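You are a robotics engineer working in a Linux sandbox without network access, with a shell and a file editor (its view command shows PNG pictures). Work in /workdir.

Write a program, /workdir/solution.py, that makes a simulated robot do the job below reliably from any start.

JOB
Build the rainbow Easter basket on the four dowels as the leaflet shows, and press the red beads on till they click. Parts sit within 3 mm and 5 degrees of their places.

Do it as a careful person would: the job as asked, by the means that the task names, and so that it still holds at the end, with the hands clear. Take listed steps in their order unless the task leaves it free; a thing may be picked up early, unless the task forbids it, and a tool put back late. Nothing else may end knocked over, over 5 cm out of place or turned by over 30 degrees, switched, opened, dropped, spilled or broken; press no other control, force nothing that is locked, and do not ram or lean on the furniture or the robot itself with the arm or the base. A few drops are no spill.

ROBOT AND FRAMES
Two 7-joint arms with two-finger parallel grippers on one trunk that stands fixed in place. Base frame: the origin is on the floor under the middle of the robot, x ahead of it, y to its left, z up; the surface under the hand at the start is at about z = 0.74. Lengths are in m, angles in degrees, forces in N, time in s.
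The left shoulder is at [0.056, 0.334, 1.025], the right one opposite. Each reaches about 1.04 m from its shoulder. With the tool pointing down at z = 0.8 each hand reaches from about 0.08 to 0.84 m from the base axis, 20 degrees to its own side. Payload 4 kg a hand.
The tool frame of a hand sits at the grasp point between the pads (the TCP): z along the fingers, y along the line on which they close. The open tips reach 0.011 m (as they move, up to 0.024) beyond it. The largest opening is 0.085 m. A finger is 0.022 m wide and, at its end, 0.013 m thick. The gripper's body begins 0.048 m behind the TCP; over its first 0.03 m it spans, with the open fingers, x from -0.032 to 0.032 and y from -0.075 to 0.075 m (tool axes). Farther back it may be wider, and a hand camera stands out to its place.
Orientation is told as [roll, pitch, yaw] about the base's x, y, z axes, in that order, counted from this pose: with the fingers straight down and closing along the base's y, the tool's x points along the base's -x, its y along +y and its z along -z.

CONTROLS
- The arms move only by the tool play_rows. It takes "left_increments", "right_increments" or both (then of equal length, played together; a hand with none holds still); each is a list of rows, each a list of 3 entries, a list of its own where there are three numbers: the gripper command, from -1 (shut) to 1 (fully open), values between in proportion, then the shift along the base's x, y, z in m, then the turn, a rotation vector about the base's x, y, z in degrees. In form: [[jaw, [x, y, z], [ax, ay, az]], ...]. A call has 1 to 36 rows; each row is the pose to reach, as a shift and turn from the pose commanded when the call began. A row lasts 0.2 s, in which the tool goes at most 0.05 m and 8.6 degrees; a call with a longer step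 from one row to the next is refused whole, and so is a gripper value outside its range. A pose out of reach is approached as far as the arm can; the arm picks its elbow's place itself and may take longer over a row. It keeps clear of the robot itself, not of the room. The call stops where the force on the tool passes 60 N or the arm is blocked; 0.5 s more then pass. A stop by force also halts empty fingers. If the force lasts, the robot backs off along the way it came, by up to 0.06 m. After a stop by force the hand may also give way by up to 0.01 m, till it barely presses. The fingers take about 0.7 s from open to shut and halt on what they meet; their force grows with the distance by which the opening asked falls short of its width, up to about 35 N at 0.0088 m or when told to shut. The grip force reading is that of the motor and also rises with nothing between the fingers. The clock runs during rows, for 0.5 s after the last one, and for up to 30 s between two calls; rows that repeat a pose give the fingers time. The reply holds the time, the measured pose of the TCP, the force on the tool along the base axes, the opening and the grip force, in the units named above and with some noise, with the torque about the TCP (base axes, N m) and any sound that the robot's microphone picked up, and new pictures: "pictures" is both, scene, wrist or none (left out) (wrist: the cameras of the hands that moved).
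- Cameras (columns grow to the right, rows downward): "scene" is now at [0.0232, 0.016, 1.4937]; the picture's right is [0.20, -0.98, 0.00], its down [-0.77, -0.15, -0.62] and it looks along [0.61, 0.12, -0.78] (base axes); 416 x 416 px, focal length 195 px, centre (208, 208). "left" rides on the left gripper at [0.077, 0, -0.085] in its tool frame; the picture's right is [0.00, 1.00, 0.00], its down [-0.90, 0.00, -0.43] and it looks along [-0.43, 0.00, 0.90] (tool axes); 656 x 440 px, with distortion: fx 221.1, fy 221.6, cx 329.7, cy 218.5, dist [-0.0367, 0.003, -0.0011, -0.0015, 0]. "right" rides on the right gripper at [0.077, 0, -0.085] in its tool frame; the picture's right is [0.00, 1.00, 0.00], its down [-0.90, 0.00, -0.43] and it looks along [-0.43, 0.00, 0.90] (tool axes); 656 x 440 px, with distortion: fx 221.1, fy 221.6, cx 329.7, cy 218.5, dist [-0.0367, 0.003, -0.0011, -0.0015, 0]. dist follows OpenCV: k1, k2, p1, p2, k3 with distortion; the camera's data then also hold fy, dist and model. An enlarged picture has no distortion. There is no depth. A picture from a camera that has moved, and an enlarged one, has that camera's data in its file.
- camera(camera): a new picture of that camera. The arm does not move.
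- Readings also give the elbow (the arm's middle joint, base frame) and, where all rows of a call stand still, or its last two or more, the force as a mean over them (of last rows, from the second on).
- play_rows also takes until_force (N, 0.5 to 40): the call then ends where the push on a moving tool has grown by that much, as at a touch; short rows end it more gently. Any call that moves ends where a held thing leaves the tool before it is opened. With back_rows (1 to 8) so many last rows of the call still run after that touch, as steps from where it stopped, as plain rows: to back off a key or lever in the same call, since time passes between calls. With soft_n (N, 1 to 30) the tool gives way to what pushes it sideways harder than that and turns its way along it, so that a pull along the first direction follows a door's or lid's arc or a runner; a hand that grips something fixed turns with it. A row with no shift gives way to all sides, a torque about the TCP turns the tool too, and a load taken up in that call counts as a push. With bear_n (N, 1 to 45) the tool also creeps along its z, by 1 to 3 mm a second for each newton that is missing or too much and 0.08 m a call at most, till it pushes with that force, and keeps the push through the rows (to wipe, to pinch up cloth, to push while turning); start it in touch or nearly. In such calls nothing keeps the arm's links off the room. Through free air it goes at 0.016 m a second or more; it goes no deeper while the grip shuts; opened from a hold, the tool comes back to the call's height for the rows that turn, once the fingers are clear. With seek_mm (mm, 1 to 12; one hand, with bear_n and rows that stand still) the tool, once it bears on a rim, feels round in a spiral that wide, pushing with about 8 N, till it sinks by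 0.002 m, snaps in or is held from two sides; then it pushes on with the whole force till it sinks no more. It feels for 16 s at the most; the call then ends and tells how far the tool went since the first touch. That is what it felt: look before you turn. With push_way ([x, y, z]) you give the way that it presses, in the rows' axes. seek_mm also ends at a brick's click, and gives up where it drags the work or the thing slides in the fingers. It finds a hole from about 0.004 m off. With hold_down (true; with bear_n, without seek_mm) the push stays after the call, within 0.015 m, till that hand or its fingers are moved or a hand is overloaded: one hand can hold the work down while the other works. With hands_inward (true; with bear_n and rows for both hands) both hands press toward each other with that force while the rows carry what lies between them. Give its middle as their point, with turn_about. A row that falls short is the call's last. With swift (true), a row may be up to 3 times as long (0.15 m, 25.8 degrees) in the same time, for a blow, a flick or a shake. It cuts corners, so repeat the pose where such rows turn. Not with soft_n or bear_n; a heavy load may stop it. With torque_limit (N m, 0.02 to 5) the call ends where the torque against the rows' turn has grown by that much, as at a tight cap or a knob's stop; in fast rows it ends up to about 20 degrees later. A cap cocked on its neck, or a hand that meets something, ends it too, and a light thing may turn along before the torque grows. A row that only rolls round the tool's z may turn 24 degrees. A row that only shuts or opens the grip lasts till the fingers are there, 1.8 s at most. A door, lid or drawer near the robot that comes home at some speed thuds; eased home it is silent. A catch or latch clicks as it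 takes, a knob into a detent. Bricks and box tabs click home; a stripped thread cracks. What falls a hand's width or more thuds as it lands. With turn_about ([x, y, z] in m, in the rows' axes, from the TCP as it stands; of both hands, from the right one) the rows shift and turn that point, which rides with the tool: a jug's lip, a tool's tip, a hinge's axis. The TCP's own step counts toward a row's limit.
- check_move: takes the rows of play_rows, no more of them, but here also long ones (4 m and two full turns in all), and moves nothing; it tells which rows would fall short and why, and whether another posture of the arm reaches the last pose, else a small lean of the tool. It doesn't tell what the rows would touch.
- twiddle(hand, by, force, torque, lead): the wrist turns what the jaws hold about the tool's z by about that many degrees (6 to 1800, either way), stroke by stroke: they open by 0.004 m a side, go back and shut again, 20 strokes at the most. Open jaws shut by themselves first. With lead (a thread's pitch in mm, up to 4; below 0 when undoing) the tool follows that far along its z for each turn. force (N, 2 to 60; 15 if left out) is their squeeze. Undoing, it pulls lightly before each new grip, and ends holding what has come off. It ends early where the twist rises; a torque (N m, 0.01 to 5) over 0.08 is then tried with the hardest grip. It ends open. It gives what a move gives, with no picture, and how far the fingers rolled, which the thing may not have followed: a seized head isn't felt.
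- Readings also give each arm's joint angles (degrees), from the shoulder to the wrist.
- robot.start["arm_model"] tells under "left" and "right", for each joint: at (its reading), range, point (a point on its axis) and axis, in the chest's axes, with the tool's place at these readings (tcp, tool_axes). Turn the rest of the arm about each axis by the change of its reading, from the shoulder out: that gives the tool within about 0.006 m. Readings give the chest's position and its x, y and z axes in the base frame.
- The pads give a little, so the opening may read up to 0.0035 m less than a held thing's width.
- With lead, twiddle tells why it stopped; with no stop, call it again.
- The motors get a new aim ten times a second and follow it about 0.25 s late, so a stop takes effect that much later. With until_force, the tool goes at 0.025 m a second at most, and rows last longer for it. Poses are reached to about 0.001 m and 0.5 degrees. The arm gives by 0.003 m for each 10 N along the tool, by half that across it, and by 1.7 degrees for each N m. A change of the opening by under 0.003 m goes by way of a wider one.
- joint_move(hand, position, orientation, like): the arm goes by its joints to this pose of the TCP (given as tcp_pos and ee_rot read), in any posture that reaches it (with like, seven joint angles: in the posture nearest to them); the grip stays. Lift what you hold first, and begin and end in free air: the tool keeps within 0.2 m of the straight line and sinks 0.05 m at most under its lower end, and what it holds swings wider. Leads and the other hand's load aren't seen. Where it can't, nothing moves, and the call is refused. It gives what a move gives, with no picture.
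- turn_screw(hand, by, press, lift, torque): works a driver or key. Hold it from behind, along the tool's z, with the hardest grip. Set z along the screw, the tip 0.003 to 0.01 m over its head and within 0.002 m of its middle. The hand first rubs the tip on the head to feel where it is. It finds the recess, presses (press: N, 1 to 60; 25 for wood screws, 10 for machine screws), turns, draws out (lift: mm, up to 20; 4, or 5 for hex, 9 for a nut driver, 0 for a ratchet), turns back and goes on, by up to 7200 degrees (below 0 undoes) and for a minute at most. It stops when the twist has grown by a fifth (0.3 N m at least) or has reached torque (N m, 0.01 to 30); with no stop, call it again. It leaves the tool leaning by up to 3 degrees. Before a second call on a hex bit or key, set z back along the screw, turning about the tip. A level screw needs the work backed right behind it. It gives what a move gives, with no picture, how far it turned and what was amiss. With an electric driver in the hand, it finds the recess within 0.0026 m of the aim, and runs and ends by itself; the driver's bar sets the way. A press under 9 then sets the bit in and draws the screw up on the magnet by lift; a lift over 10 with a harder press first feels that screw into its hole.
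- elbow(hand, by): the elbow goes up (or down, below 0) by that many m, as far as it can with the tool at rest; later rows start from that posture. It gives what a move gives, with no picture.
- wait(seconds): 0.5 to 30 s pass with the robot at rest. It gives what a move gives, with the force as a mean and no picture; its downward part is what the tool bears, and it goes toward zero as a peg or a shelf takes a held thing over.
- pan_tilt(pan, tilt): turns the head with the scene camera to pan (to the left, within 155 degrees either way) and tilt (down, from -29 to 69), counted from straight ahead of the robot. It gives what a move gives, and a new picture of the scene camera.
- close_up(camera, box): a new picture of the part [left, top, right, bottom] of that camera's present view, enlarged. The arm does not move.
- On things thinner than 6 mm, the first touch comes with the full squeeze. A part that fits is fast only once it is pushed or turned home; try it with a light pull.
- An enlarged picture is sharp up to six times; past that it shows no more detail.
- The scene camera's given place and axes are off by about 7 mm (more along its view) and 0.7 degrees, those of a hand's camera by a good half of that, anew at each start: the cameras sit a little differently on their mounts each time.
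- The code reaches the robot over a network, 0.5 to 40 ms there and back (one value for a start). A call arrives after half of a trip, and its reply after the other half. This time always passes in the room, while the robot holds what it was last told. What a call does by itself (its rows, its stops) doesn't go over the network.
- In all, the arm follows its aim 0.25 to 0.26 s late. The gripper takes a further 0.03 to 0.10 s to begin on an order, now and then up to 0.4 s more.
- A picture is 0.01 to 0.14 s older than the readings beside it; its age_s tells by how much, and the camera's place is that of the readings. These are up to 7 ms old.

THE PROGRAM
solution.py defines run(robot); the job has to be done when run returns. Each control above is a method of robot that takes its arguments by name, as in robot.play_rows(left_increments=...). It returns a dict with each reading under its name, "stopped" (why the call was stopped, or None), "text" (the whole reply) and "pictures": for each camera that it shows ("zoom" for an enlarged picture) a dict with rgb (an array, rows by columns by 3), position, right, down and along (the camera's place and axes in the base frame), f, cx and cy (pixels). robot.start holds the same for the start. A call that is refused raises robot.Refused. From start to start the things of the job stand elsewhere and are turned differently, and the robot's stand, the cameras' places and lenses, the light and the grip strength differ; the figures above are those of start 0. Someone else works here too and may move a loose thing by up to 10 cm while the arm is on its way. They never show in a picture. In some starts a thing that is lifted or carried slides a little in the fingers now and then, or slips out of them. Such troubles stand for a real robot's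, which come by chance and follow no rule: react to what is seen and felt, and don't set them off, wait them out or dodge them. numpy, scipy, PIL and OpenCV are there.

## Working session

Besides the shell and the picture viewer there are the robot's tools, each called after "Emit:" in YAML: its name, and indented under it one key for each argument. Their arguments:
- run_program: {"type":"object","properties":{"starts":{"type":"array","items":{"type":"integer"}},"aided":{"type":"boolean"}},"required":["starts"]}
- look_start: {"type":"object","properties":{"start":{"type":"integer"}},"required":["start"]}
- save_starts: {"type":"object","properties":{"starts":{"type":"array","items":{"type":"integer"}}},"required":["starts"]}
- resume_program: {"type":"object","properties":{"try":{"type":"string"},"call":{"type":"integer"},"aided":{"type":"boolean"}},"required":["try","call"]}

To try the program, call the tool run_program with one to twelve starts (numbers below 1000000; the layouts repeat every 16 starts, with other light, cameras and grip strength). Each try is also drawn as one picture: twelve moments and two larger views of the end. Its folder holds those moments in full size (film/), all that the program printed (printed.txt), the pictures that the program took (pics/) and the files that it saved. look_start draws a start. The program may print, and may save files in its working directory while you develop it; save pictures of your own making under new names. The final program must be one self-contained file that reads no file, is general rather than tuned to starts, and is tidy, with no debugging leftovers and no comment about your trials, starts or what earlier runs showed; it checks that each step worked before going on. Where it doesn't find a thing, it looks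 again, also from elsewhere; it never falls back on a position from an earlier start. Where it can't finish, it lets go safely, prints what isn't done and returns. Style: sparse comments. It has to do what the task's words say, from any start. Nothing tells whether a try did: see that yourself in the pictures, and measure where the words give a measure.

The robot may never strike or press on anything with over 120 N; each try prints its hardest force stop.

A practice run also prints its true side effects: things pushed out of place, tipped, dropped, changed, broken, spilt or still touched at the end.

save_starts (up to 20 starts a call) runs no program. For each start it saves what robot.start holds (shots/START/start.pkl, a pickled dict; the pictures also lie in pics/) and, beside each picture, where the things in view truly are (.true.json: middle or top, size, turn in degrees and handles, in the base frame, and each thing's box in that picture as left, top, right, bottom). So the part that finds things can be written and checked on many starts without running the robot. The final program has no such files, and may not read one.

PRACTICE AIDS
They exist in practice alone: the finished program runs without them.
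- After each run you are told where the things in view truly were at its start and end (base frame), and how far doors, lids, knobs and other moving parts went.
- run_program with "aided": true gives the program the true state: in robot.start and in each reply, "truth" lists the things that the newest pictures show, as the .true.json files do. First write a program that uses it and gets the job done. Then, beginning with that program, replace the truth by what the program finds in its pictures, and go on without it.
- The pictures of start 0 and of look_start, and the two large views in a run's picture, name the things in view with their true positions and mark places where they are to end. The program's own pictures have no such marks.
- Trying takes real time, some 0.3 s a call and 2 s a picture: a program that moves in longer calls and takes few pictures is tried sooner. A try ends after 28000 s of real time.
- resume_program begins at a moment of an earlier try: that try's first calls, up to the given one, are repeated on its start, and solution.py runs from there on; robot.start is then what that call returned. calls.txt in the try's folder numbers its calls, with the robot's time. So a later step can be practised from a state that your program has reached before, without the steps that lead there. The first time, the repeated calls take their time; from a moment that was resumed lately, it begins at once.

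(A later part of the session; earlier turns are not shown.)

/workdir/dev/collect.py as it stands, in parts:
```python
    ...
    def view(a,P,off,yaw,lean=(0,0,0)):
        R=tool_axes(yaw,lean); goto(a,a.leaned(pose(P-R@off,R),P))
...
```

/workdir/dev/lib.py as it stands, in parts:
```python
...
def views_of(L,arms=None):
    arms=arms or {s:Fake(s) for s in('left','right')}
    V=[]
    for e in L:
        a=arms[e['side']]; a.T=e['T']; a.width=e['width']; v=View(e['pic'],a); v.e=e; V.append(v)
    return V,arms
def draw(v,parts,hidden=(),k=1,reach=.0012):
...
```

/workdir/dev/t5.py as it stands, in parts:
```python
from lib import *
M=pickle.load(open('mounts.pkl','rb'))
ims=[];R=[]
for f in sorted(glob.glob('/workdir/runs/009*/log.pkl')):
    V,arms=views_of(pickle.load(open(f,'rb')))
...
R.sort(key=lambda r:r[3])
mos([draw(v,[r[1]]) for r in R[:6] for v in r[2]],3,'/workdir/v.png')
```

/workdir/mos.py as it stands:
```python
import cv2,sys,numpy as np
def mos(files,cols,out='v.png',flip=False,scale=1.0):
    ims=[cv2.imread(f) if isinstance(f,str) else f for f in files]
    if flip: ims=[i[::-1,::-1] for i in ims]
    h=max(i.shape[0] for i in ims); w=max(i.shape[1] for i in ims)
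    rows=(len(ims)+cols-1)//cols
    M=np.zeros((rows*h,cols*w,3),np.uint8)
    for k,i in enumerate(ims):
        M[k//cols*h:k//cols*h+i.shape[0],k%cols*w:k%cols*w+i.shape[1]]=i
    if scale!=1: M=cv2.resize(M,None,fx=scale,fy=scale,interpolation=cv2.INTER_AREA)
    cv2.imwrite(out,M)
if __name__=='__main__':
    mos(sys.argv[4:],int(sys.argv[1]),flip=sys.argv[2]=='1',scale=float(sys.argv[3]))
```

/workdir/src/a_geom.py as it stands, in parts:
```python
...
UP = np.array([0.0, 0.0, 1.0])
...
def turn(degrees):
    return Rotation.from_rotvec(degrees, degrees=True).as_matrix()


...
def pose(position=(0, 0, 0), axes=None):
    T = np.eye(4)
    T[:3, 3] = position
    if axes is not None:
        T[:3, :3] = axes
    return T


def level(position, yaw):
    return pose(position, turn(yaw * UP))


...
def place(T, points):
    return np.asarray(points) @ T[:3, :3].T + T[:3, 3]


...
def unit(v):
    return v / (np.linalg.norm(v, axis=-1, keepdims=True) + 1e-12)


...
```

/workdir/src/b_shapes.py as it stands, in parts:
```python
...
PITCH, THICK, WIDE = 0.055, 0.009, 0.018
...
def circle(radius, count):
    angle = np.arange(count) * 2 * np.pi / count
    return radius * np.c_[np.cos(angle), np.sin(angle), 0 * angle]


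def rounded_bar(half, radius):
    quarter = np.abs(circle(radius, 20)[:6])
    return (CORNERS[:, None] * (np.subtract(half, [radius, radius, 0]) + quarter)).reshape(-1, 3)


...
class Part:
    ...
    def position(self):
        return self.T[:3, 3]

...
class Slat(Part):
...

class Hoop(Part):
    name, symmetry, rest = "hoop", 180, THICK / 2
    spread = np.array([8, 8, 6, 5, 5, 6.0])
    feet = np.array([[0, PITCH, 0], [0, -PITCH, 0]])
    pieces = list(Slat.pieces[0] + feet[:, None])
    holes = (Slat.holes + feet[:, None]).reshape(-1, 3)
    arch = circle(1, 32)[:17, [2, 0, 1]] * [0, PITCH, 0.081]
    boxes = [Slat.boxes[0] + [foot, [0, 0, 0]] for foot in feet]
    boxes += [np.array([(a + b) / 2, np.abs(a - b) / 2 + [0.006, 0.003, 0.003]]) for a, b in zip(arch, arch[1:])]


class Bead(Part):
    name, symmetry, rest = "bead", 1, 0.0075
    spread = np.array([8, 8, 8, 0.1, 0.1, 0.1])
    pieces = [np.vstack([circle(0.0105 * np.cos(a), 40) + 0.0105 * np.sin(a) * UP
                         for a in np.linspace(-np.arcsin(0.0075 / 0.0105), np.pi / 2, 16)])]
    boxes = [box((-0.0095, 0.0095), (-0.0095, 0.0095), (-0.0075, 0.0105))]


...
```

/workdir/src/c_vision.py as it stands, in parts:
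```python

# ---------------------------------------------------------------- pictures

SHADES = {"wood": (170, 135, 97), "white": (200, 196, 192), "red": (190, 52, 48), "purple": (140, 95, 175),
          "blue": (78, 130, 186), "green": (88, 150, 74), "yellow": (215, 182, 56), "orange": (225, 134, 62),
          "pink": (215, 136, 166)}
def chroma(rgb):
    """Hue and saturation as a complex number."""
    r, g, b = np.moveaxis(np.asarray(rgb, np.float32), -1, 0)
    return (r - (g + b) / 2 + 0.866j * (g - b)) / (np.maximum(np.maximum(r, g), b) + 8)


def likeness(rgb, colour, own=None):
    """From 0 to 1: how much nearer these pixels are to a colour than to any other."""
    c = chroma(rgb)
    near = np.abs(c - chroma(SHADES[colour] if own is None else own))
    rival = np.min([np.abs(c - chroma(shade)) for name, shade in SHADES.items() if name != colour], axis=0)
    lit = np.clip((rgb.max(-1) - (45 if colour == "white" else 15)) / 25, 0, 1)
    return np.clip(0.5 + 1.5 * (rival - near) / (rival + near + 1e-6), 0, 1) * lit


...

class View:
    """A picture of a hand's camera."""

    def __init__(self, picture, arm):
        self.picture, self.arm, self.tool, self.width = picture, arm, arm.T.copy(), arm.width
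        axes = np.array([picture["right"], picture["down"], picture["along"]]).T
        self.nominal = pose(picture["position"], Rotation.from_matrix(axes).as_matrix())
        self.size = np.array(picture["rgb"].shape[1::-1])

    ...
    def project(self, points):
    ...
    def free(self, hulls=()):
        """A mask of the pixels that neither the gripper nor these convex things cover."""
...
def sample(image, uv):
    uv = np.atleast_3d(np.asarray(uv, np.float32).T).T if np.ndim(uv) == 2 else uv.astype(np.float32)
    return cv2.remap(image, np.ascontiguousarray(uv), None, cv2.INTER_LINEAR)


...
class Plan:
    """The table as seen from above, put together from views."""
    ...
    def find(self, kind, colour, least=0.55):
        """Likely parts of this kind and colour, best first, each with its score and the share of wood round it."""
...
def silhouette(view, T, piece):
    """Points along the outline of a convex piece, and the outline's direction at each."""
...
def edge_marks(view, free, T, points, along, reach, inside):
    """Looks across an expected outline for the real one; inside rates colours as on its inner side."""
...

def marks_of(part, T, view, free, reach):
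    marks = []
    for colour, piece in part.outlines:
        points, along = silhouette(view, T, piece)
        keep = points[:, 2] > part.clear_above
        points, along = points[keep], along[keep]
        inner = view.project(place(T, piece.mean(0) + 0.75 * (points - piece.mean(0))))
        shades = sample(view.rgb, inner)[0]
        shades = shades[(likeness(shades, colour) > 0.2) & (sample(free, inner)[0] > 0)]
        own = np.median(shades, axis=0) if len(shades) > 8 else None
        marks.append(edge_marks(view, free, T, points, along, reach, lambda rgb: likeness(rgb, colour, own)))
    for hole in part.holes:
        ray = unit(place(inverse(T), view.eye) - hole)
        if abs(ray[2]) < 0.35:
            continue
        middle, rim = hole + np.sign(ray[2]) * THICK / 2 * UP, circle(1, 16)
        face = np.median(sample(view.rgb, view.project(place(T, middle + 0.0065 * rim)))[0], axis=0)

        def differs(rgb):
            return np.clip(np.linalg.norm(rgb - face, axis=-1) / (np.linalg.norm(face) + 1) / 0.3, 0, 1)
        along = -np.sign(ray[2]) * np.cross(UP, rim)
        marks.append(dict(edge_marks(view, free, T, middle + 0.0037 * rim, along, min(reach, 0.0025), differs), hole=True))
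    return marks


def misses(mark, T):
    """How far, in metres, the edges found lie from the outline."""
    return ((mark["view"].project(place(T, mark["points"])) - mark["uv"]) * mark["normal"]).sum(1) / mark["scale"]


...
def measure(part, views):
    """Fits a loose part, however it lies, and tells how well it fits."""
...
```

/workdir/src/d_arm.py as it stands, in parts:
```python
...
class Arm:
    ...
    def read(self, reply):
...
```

```bash
cd /workdir && python - <<'E'
s=open('src/c_vision.py').read()
a=s.index('def likeness'); b=s.index('class View')
s=s[:a]+'''def unlikeness(rgb, shade):
    """How far the pixels' chroma is from a shade's, allowing for red that bright light has cut off."""
    rgb = np.array(rgb, np.float32)
    red = np.clip(rgb[..., 1] * shade[0] / (shade[1] + 1e-6), 250, 345)
    rgb[..., 0] = np.where(rgb[..., 0] > 250, red, rgb[..., 0])
    return np.abs(chroma(rgb) - chroma(shade))


def likeness(rgb, colour, shades=SHADES):
    """From 0 to 1: how much nearer these pixels are to a colour than to any other."""
    near = unlikeness(rgb, shades[colour])
    rival = np.min([unlikeness(rgb, shade) for name, shade in shades.items() if name != colour], axis=0)
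    lit = np.clip((rgb.max(-1) - (45 if colour == "white" else 15)) / 25, 0, 1)
    return np.clip(0.5 + 1.5 * (rival - near) / (rival + near + 1e-6), 0, 1) * lit


def balanced(rgb):
    """The picture under light in which the wood has its usual shade."""
    rgb = np.asarray(rgb, np.float32)
    c = chroma(rgb)
    wood = (np.abs(np.angle(c, deg=True) - 31) < 14) & (np.abs(np.abs(c) - 0.37) < 0.17)
    wood &= np.abs(rgb[..., 0] - 150) < 100
    if wood.mean() < 0.05:
        return rgb
    gain = SHADES["wood"] / np.median(rgb[wood], axis=0)
    return rgb * (gain / gain[0]).astype(np.float32)


'''+s[b:]
a=s.index('def marks_of'); b=s.index('    for hole in part.holes')
s=s[:a]+'''def shade_at(view, free, uv, colour):
    """The shade that a colour has at these pixels."""
    shades = sample(view.rgb, uv)[0]
    shades = shades[(unlikeness(shades, SHADES[colour]) < 0.2) & (sample(free, uv)[0] > 0) & (shades.max(-1) > 40)]
    return np.median(shades, axis=0) if len(shades) > 8 else SHADES[colour]


def marks_of(part, T, view, free, reach):
    marks = []
    for colour, piece in part.outlines:
        points, along = silhouette(view, T, piece)
        keep = points[:, 2] > part.clear_above
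        points, along, middle = points[keep], along[keep], piece.mean(0)
        if not keep.any():
            continue
        inner, outer = (view.project(place(T, middle + share * (points - middle))) for share in (0.5, 1.8))
        shades = {**SHADES, colour: shade_at(view, free, inner, colour), "wood": shade_at(view, free, outer, "wood")}
        marks.append(edge_marks(view, free, T, points, along, reach, lambda rgb: likeness(rgb, colour, shades)))
'''+s[b:]
open('src/c_vision.py','w').write(s)
E
cd dev; sed -i 's/F=\[p for c in (RAINBOW if kind is Slat else \[.white.\] if kind is Hoop else \[.red.\]) for p in P.find(kind,c)\]/F=[p for c in (RAINBOW if kind is Slat else ["white"] if kind is Hoop else ["red"]) for p in P.find(kind,c,.45)]/' t5.py; python t5.py > t5.txt; grep -E "rt22|hoop" t5.txt; awk '{print $7}' t5.txt | sort | head -20 | tr '\n' ' '
cat > t7.py <<'E'
from lib import *
M=pickle.load(open('mounts.pkl','rb'))
ims=[]
for f in sorted(glob.glob('/workdir/runs/009*/log.pkl'))[:3]:
    V,arms=views_of(pickle.load(open(f,'rb')))
    for a in arms.values(): a.mount,B=M[f,a.side]
    vs=[v for v in V if v.e['tag']=='look' and 'hoop' in v.e['thing']['name']]
    p=Plan(vs,vs[0].e['thing']['centre'],(.1,.1)).find(Hoop,'white')[0]; p.T,q=measure(p,vs)
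    ms=[m for v in vs for m in marks_of(p,p.T,v,v.free(),.003)]
    def res(x):
        T=p.T@pose(x[:3]*1e-3,turn(x[3:6])); o=[]
        for m in ms:
            P=m['points'].copy(); P[:,2]*=1+x[6]/9
            if 'hole' not in m: P[:,1]=np.sign(P[:,1])*(PITCH+(abs(P[:,1])-PITCH)*(1+x[7]/18)); P[:,0]*=1+x[8]/140
            else: c=np.sign(P[:,:2])*PITCH; P[:,:2]=c+(P[:,:2]-c)*(1+x[9]/3.7)
            o.append(misses(dict(m,points=P),T)*1e3)
        return np.concatenate(o)
    r=least_squares(res,np.zeros(10),loss='cauchy',f_scale=.2); print(p.position[2]*1e3+r.x[2],r.x[6:])
    p.T[2,3]=.7525
    side=sorted([v for v in V if v.e['tag']=='cal'],key=lambda v:-sample(v.free(),v.project(place(p.T,Hoop.arch)))[0].mean()*abs(unit(v.eye-p.position)@p.T[:3,0]))[0]
    for v in (vs[0],side):
        im=draw(v,[],k=3)
        for dx in(-.006,.006):
          for dr in (-.003,.003):
            A=circle(1,32)[:17,[2,0,1]]*[0,PITCH+dr,.0815+dr]+[dx,0,0]
            for u in v.project(place(p.T,A)): cv2.circle(im,tuple(np.round((u+.5)*3-.5).astype(int)),2,(0,0,255),-1)
        c=(v.project(p.position+.04*UP)*3).astype(int); ims.append(im[max(c[1]-300,0):c[1]+300,max(c[0]-300,0):c[0]+300])
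mos(ims,3,'/workdir/v.png')
E
python t7.py
```

```text
rt17 hoop white  sc 0.92 q 0.80 [-0.   0.  -1.7] z 750.3 yaw -0.1 roll -0.1 pitch 0.2 0 0.6s
rt18 hoop white  sc 0.92 q 0.86 [-0.1  0.3 -2.1] z 749.9 yaw 0.1 roll -0.0 pitch 0.1 0 0.6s
rt20 hoop white  sc 0.92 q 0.79 [ 0.1  0.6 -2.2] z 749.8 yaw 0.1 roll 0.2 pitch -0.1 0 0.6s
rt22 slat green  sc 0.98 q 0.86 [0.2 0.4 0.7] z 744.7 yaw -0.6 roll 6.3 pitch 0.1 0 0.4s
rt22 slat pink   sc 0.98 q 0.90 [ 0.7  0.9 -0.1] z 751.9 yaw 0.3 roll 3.0 pitch -6.0 6 0.4s
rt22 hoop white  sc 0.71 q 0.28 [  4.5 -43.1  -0.8] z 751.2 yaw -0.1 roll -0.8 pitch 0.2 0 0.6s
rt22 slat green  sc 0.98 q 0.92 [-53.5   0.7   0.4] z 752.4 yaw -2.1 roll -1.9 pitch -0.1 0 0.4s
rt22 bead red    sc 1.00 q 0.99 [0.5 0.6 0.1] z 755.6 yaw 41.0 roll -0.0 pitch -0.0 0 0.2s
rt22 bead red    sc 1.00 q 0.98 [0.4 0.8 1.1] z 756.6 yaw -40.0 roll -0.0 pitch 0.0 0 0.2s
rt22 slat orange sc 0.97 q 0.91 [ 0.6 -0.1 -0. ] z 750.0 yaw 0.1 roll -22.3 pitch 2.0 22 0.4s
rt22 slat blue   sc 0.97 q 0.82 [0.2 0.  2. ] z 754.0 yaw 0.1 roll 4.3 pitch 0.3 0 1.6s
rt22 slat yellow sc 0.84 q 0.91 [0.7 0.3 1. ] z 753.0 yaw -0.3 roll 2.6 pitch 0.3 0 0.4s
rt22 slat pink   sc 0.97 q 0.91 [0.6 0.7 0.9] z 752.9 yaw -0.0 roll 2.8 pitch 0.2 0 0.4s
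rt24 hoop white  sc 0.91 q 0.78 [ 0.2 -0.1 -1.7] z 750.3 yaw 0.0 roll -0.3 pitch 0.1 0 0.6s
rt26 hoop white  sc 0.91 q 0.80 [-0.8  0.4 -2.5] z 749.5 yaw 0.4 roll -0.4 pitch -0.1 0 0.7s
rt27 hoop white  sc 0.91 q 0.87 [ 0.  -0.5 -1.6] z 750.4 yaw -0.7 roll 0.1 pitch 0.2 0 0.5s
rt28 hoop white  sc 0.92 q 0.78 [ 0.9  0.7 -2.3] z 749.7 yaw -0.1 roll -0.3 pitch 0.2 0 0.6s
rt29 hoop white  sc 0.92 q 0.78 [-1.4 -0.8 -1.1] z 748.0 yaw 0.5 roll 3.4 pitch 0.2 4 0.7s
0.28 0.77 0.78 0.78 0.78 0.79 0.80 0.80 0.81 0.82 0.84 0.84 0.84 0.85 0.86 0.86 0.87 0.87 0.87 0.88 752.6884258517732 [-5.548  0.248 -0.355 -0.289]
751.3787568861427 [-2.892 -0.164  0.002 -0.092]
751.4233251667745 [-3.836 -0.092  0.349 -0.28 ]
```

View /workdir/v.png

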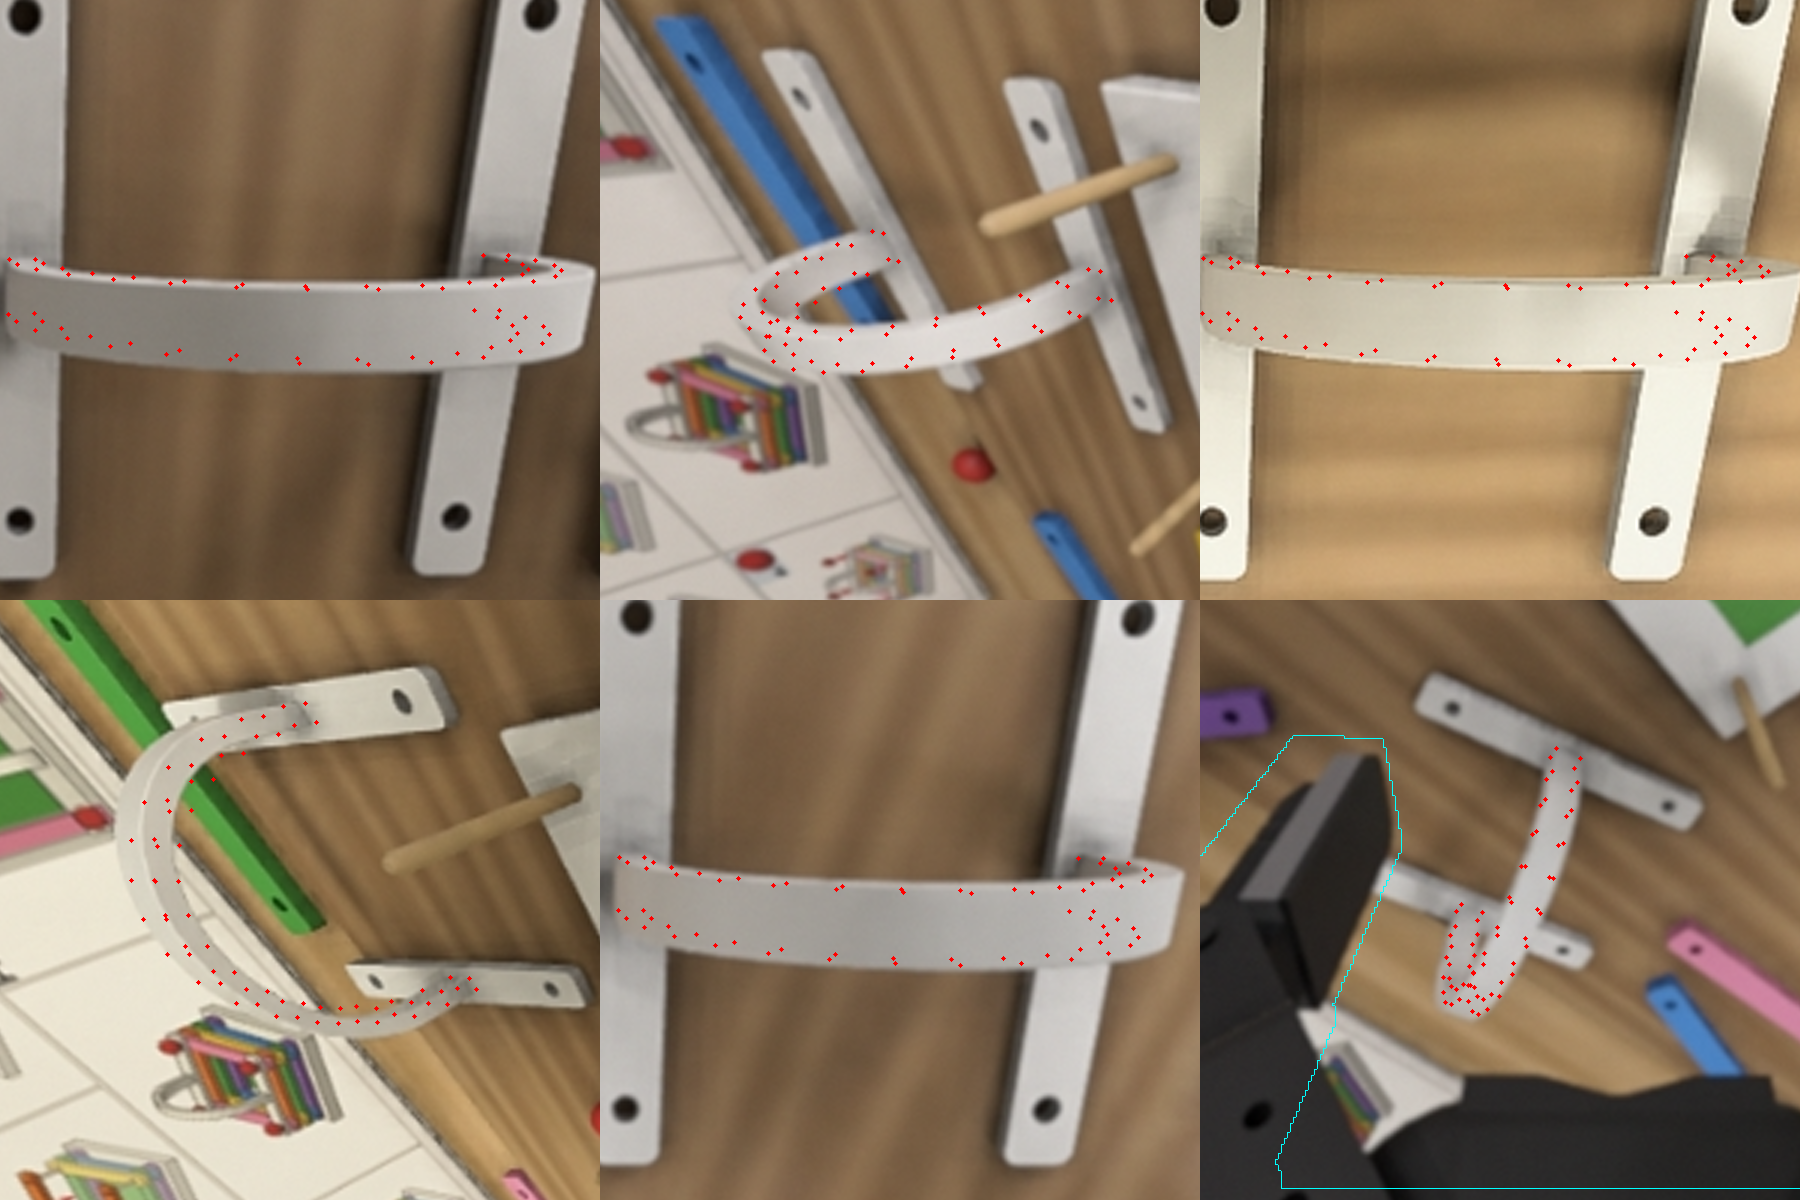

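```bash
cd /workdir && python - <<'E'
s=open('src/b_shapes.py').read()
a=s.index('class Hoop'); b=s.index('class Bead')
s=s[:a]+'''class Hoop(Part):
    name, symmetry, rest = "hoop", 180, 0.003
    spread = np.array([8, 8, 6, 5, 5, 6.0])
    feet = np.array([[0, PITCH, 0], [0, -PITCH, 0]])
    pieces = list(rounded_bar((0.07, WIDE / 2, rest), 0.004) + feet[:, None])
    holes = (Slat.holes + feet[:, None]).reshape(-1, 3)
    band, crown = 0.014, 0.083
    arch = np.vstack([feet[0], circle(PITCH, 16)[:9, [2, 0, 1]] + (crown - PITCH) * UP, feet[1]])
    boxes = [np.array([foot, [0.07, WIDE / 2, 0.003]]) for foot in feet]
    boxes += [np.array([(a + b) / 2, np.abs(a - b) / 2 + [0.007, 0.003, 0.003]]) for a, b in zip(arch, arch[1:])]


'''+s[b:]
open('src/b_shapes.py','w').write(s)
s=open('src/c_vision.py').read()
s=s.replace("np.sign(ray[2]) * THICK / 2 * UP","np.sign(ray[2]) * part.rest * UP").replace("0.0037 * rim","0.0036 * rim")
open('src/c_vision.py','w').write(s)
E
cd dev; cat > t8.py <<'E'
from lib import *
M=pickle.load(open('mounts.pkl','rb'))
f='/workdir/runs/009_start22/log.pkl'
V,arms=views_of(pickle.load(open(f,'rb')))
for a in arms.values(): a.mount,B=M[f,a.side]
ims=[]
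for i in(13,14,26,27):
    v=V[i]; ims.append(v.picture['rgb'][...,::-1]); ims.append(np.repeat((likeness(v.rgb,'orange')*255).astype(np.uint8)[...,None],3,2))
    c=np.array(v.e['thing']['centre']); uv=v.project(c+[[0,0,.004],[0,.03,.004],[0,-.03,.004],[.025,0,-.004],[-.025,0,-.004]]); print(sample(v.picture['rgb'],uv)[0].tolist(),sample(v.rgb,uv)[0].round().tolist())
p=Slat('orange',level([.452,.372,.752],-88)); print(measure(p,V[13:15]))
mos(ims,4,'/workdir/v1.png',scale=.6)
# leaflet
ims=[]
for s in (0,6,13):
    d=pickle.load(open(f'/workdir/shots/{s}/start.pkl','rb')); ims.append(cv2.resize(d['pictures']['scene']['rgb'][:208,50:366,::-1],None,fx=2,fy=2,interpolation=cv2.INTER_CUBIC))
mos(ims,3,'/workdir/v.png')
E
python t8.py
```

```text
[[221, 122, 48], [242, 158, 82], [215, 116, 44], [113, 80, 53], [202, 158, 112]] [[221.0, 126.0, 51.0], [242.0, 162.0, 88.0], [215.0, 120.0, 47.0], [113.0, 83.0, 57.0], [202.0, 163.0, 120.0]]
[[254, 200, 127], [255, 205, 134], [255, 196, 120], [241, 189, 140], [245, 191, 144]] [[254.0, 205.0, 131.0], [255.0, 209.0, 138.0], [255.0, 200.0, 124.0], [241.0, 194.0, 145.0], [245.0, 196.0, 149.0]]
[[254, 182, 98], [255, 188, 108], [255, 181, 96], [216, 160, 110], [170, 129, 93]] [[254.0, 191.0, 107.0], [255.0, 198.0, 118.0], [255.0, 189.0, 105.0], [216.0, 168.0, 119.0], [170.0, 136.0, 102.0]]
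[[254, 187, 96], [255, 191, 102], [255, 189, 95], [223, 168, 118], [103, 90, 82]] [[254.0, 195.0, 101.0], [255.0, 199.0, 107.0], [255.0, 196.0, 100.0], [223.0, 175.0, 125.0], [103.0, 94.0, 87.0]]
(array([[-0.002,  1.   ,  0.03 ,  0.449],
       [-1.   , -0.002,  0.005,  0.376],
       [ 0.005, -0.03 ,  1.   ,  0.753],
       [ 0.   ,  0.   ,  0.   ,  1.   ]]), np.float64(0.9005676692029236))
```

View /workdir/v1.png

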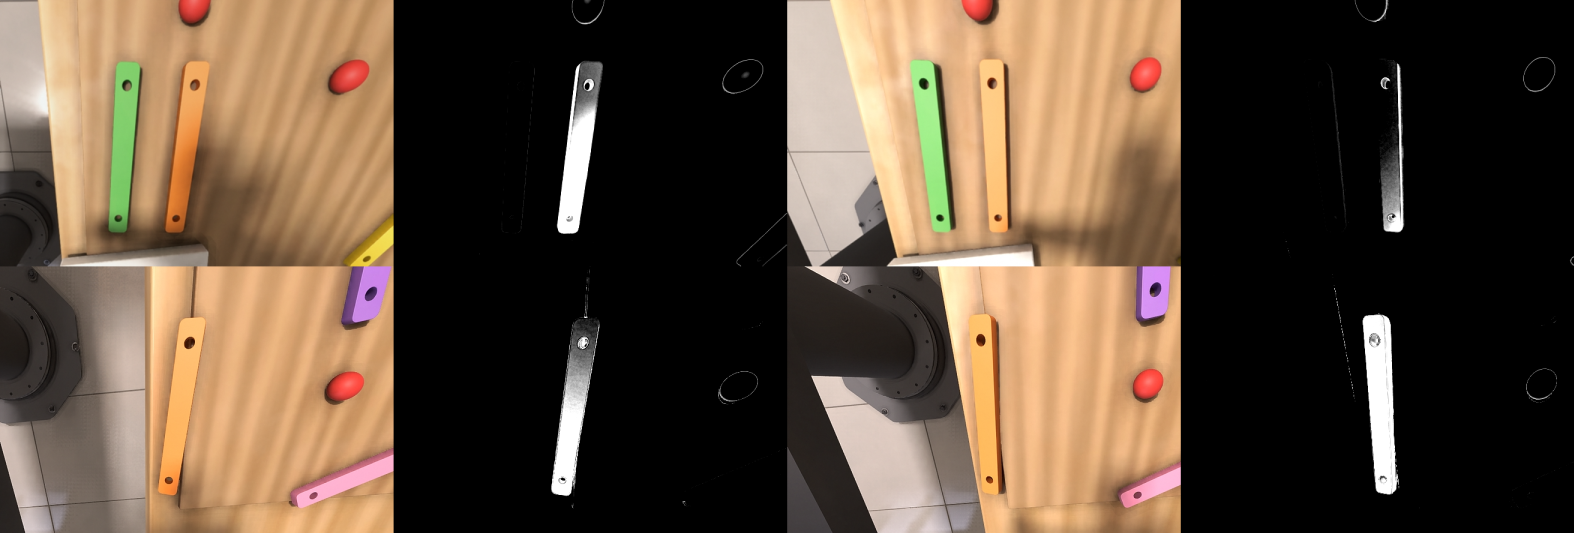

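View /workdir/v.png

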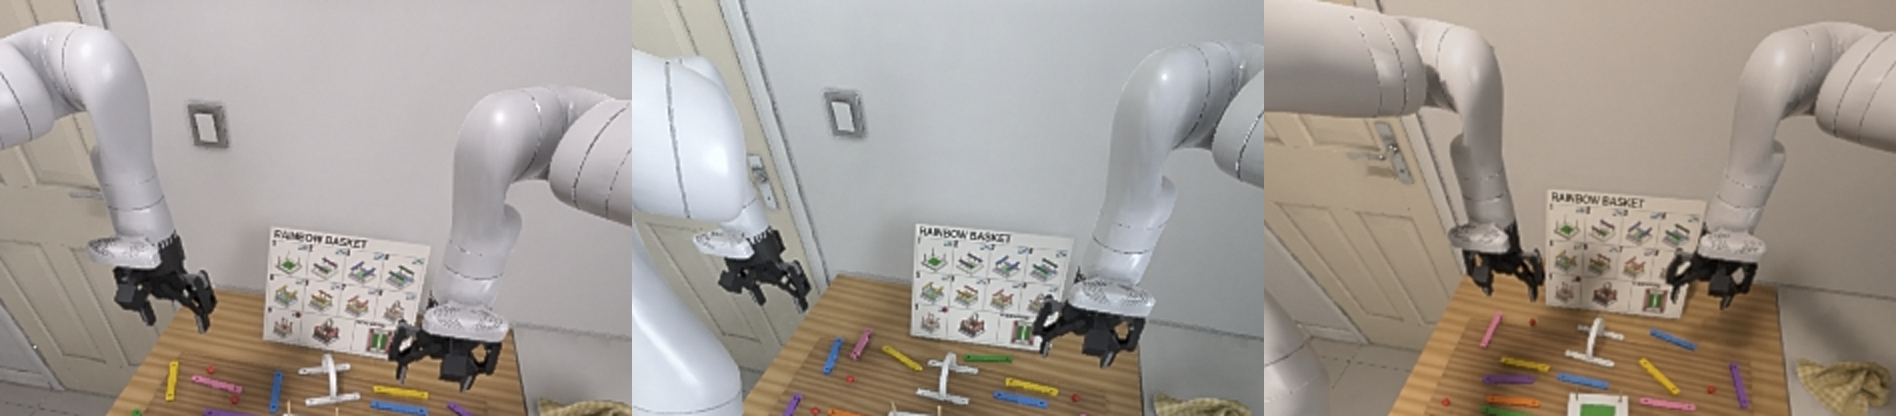

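```bash
cd /workdir && python - <<'E'
s=open('src/c_vision.py').read()
a=s.index('def unlikeness'); b=s.index('def likeness')
s=s[:a]+'''def unlikeness(rgb, shade):
    """How far the pixels' chroma is from a shade's, allowing for glare that has cut off their red."""
    gap = np.abs(chroma(rgb) - chroma(shade))
    glaring = rgb[..., 0] > 250
    for glare in (0, 45):
        rest = rgb[glaring] - glare
        rest[:, 0] = np.clip(rest[:, 1] * shade[0] / (shade[1] + 1e-6), rest[:, 0], 340 - glare)
        gap[glaring] = np.minimum(gap[glaring], np.abs(chroma(rest) - chroma(shade)))
    return gap


'''+s[b:]
open('src/c_vision.py','w').write(s)
E
cd dev; python t5.py > t5.txt; grep -E "rt22|hoop" t5.txt; awk '{print $7}' t5.txt | sort | head -20 | tr '\n' ' '; python - <<'E'
from lib import *
for s,off,pts in ((0,0,[(270,226),(431,245),(264,341)]),(6,632,[(916,223),(1076,237),(911,336)]),(13,1264,[(1548,190),(1707,200),(1546,305)])):
    p=pickle.load(open(f'/workdir/shots/{s}/start.pkl','rb'))['pictures']['scene']
    R=np.array([p['right'],p['down'],p['along']]); o=np.array(p['position'])
    ray=[np.array([((u-off)/2+50-p['cx'])/p['f'],(v/2-p['cy'])/p['f'],1])@R for u,v in pts]
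    BL=o+ray[2]*(.74-o[2])/ray[2][2]; TL=o+ray[0]*(BL[1]-o[1])/ray[0][1]; TR=o+ray[1]*(TL[2]-o[2])/ray[1][2]
    print(BL,TL,TR)
    for z in(.9,.95,1.0,1.05): print(z,o+ray[0]*(z-o[2])/ray[0][2],np.linalg.norm(ray[0]*(z-o[2])/ray[0][2]-ray[1]*(z-o[2])/ray[1][2]))
E
```

```text
rt17 hoop white  sc 0.92 q 0.85 [ 0.1 -0.  -0.2] z 751.8 yaw -0.1 roll 0.0 pitch 0.2 0 0.6s
rt18 hoop white  sc 0.92 q 0.89 [-0.1  0.3 -0.6] z 751.4 yaw 0.1 roll -0.0 pitch 0.1 0 0.7s
rt20 hoop white  sc 0.92 q 0.83 [ 0.2  0.6 -0.7] z 751.3 yaw 0.1 roll 0.3 pitch -0.1 0 0.7s
rt22 slat green  sc 0.98 q 0.86 [0.2 0.4 0.7] z 744.7 yaw -0.6 roll 5.6 pitch 0.1 0 0.6s
rt22 slat pink   sc 0.98 q 0.90 [ 0.7  0.9 -0. ] z 752.0 yaw 0.3 roll 2.9 pitch -5.9 6 0.5s
rt22 hoop white  sc 0.71 q 0.31 [  4.5 -44.    0.7] z 752.7 yaw -0.1 roll -0.9 pitch 0.2 0 0.9s
rt22 slat orange sc 0.77 q 0.90 [0.3 0.6 0.6] z 752.6 yaw -0.1 roll 1.7 pitch -0.3 0 0.6s
rt22 bead red    sc 1.00 q 0.99 [0.5 0.6 0.1] z 755.6 yaw 41.0 roll -0.0 pitch -0.0 0 0.3s
rt22 bead red    sc 1.00 q 0.98 [0.4 0.8 1.1] z 756.6 yaw -40.0 roll -0.0 pitch 0.0 0 0.3s
rt22 slat orange sc 0.97 q 0.90 [ 0.6 -0.1 -0.1] z 749.9 yaw 0.1 roll -21.9 pitch 1.9 22 0.4s
rt22 slat blue   sc 0.97 q 0.82 [0.2 0.  2. ] z 754.0 yaw 0.1 roll 4.3 pitch 0.3 0 1.7s
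rt22 slat yellow sc 0.97 q 0.90 [0.7 0.3 1. ] z 753.0 yaw -0.3 roll 2.7 pitch 0.3 0 0.4s
rt22 slat pink   sc 0.97 q 0.90 [0.6 0.7 0.9] z 752.9 yaw -0.0 roll 2.9 pitch 0.3 0 0.4s
rt24 hoop white  sc 0.91 q 0.82 [ 0.3  0.  -0.2] z 751.8 yaw 0.0 roll -0.2 pitch -0.1 0 0.7s
rt26 hoop white  sc 0.91 q 0.83 [-0.8  0.4 -1. ] z 751.0 yaw 0.4 roll -0.4 pitch -0.2 0 0.7s
rt27 hoop white  sc 0.91 q 0.90 [ 0.  -0.5 -0.1] z 751.9 yaw -0.7 roll 0.1 pitch 0.2 0 0.6s
rt28 hoop white  sc 0.92 q 0.82 [ 0.8  0.8 -0.9] z 751.1 yaw -0.1 roll -0.3 pitch 0.1 0 0.6s
rt29 hoop white  sc 0.92 q 0.80 [-1.3 -0.9  0.4] z 749.5 yaw 0.5 roll 3.4 pitch 0.2 4 0.6s
0.31 0.77 0.80 0.81 0.82 0.82 0.82 0.83 0.83 0.83 0.83 0.84 0.85 0.85 0.85 0.86 0.87 0.89 0.89 0.89 [0.86 0.34 0.74] [1.015 0.34  1.003] [ 0.998 -0.079  1.003]
0.9 [1.223 0.408 0.9  ] 0.5075875930915917
0.95 [1.122 0.375 0.95 ] 0.464839774909716
1.0 [1.021 0.342 1.   ] 0.42209195672784033
1.05 [0.92  0.309 1.05 ] 0.37934413854596466
[0.776 0.335 0.74 ] [0.895 0.335 1.021] [ 0.931 -0.069  1.021]
0.9 [1.122 0.416 0.9  ] 0.5104425635024881
0.95 [1.028 0.382 0.95 ] 0.46705234219149805
1.0 [0.934 0.349 1.   ] 0.4236621208805078
1.05 [0.841 0.315 1.05 ] 0.3802718995695177
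[0.758 0.274 0.74 ] [0.885 0.274 1.013] [ 0.92  -0.134  1.013]
0.9 [1.097 0.338 0.9  ] 0.5092960190835751
0.95 [1.003 0.31  0.95 ] 0.46533813723620987
1.0 [0.909 0.282 1.   ] 0.4213802553888445
1.05 [0.815 0.254 1.05 ] 0.37742237354147906
```

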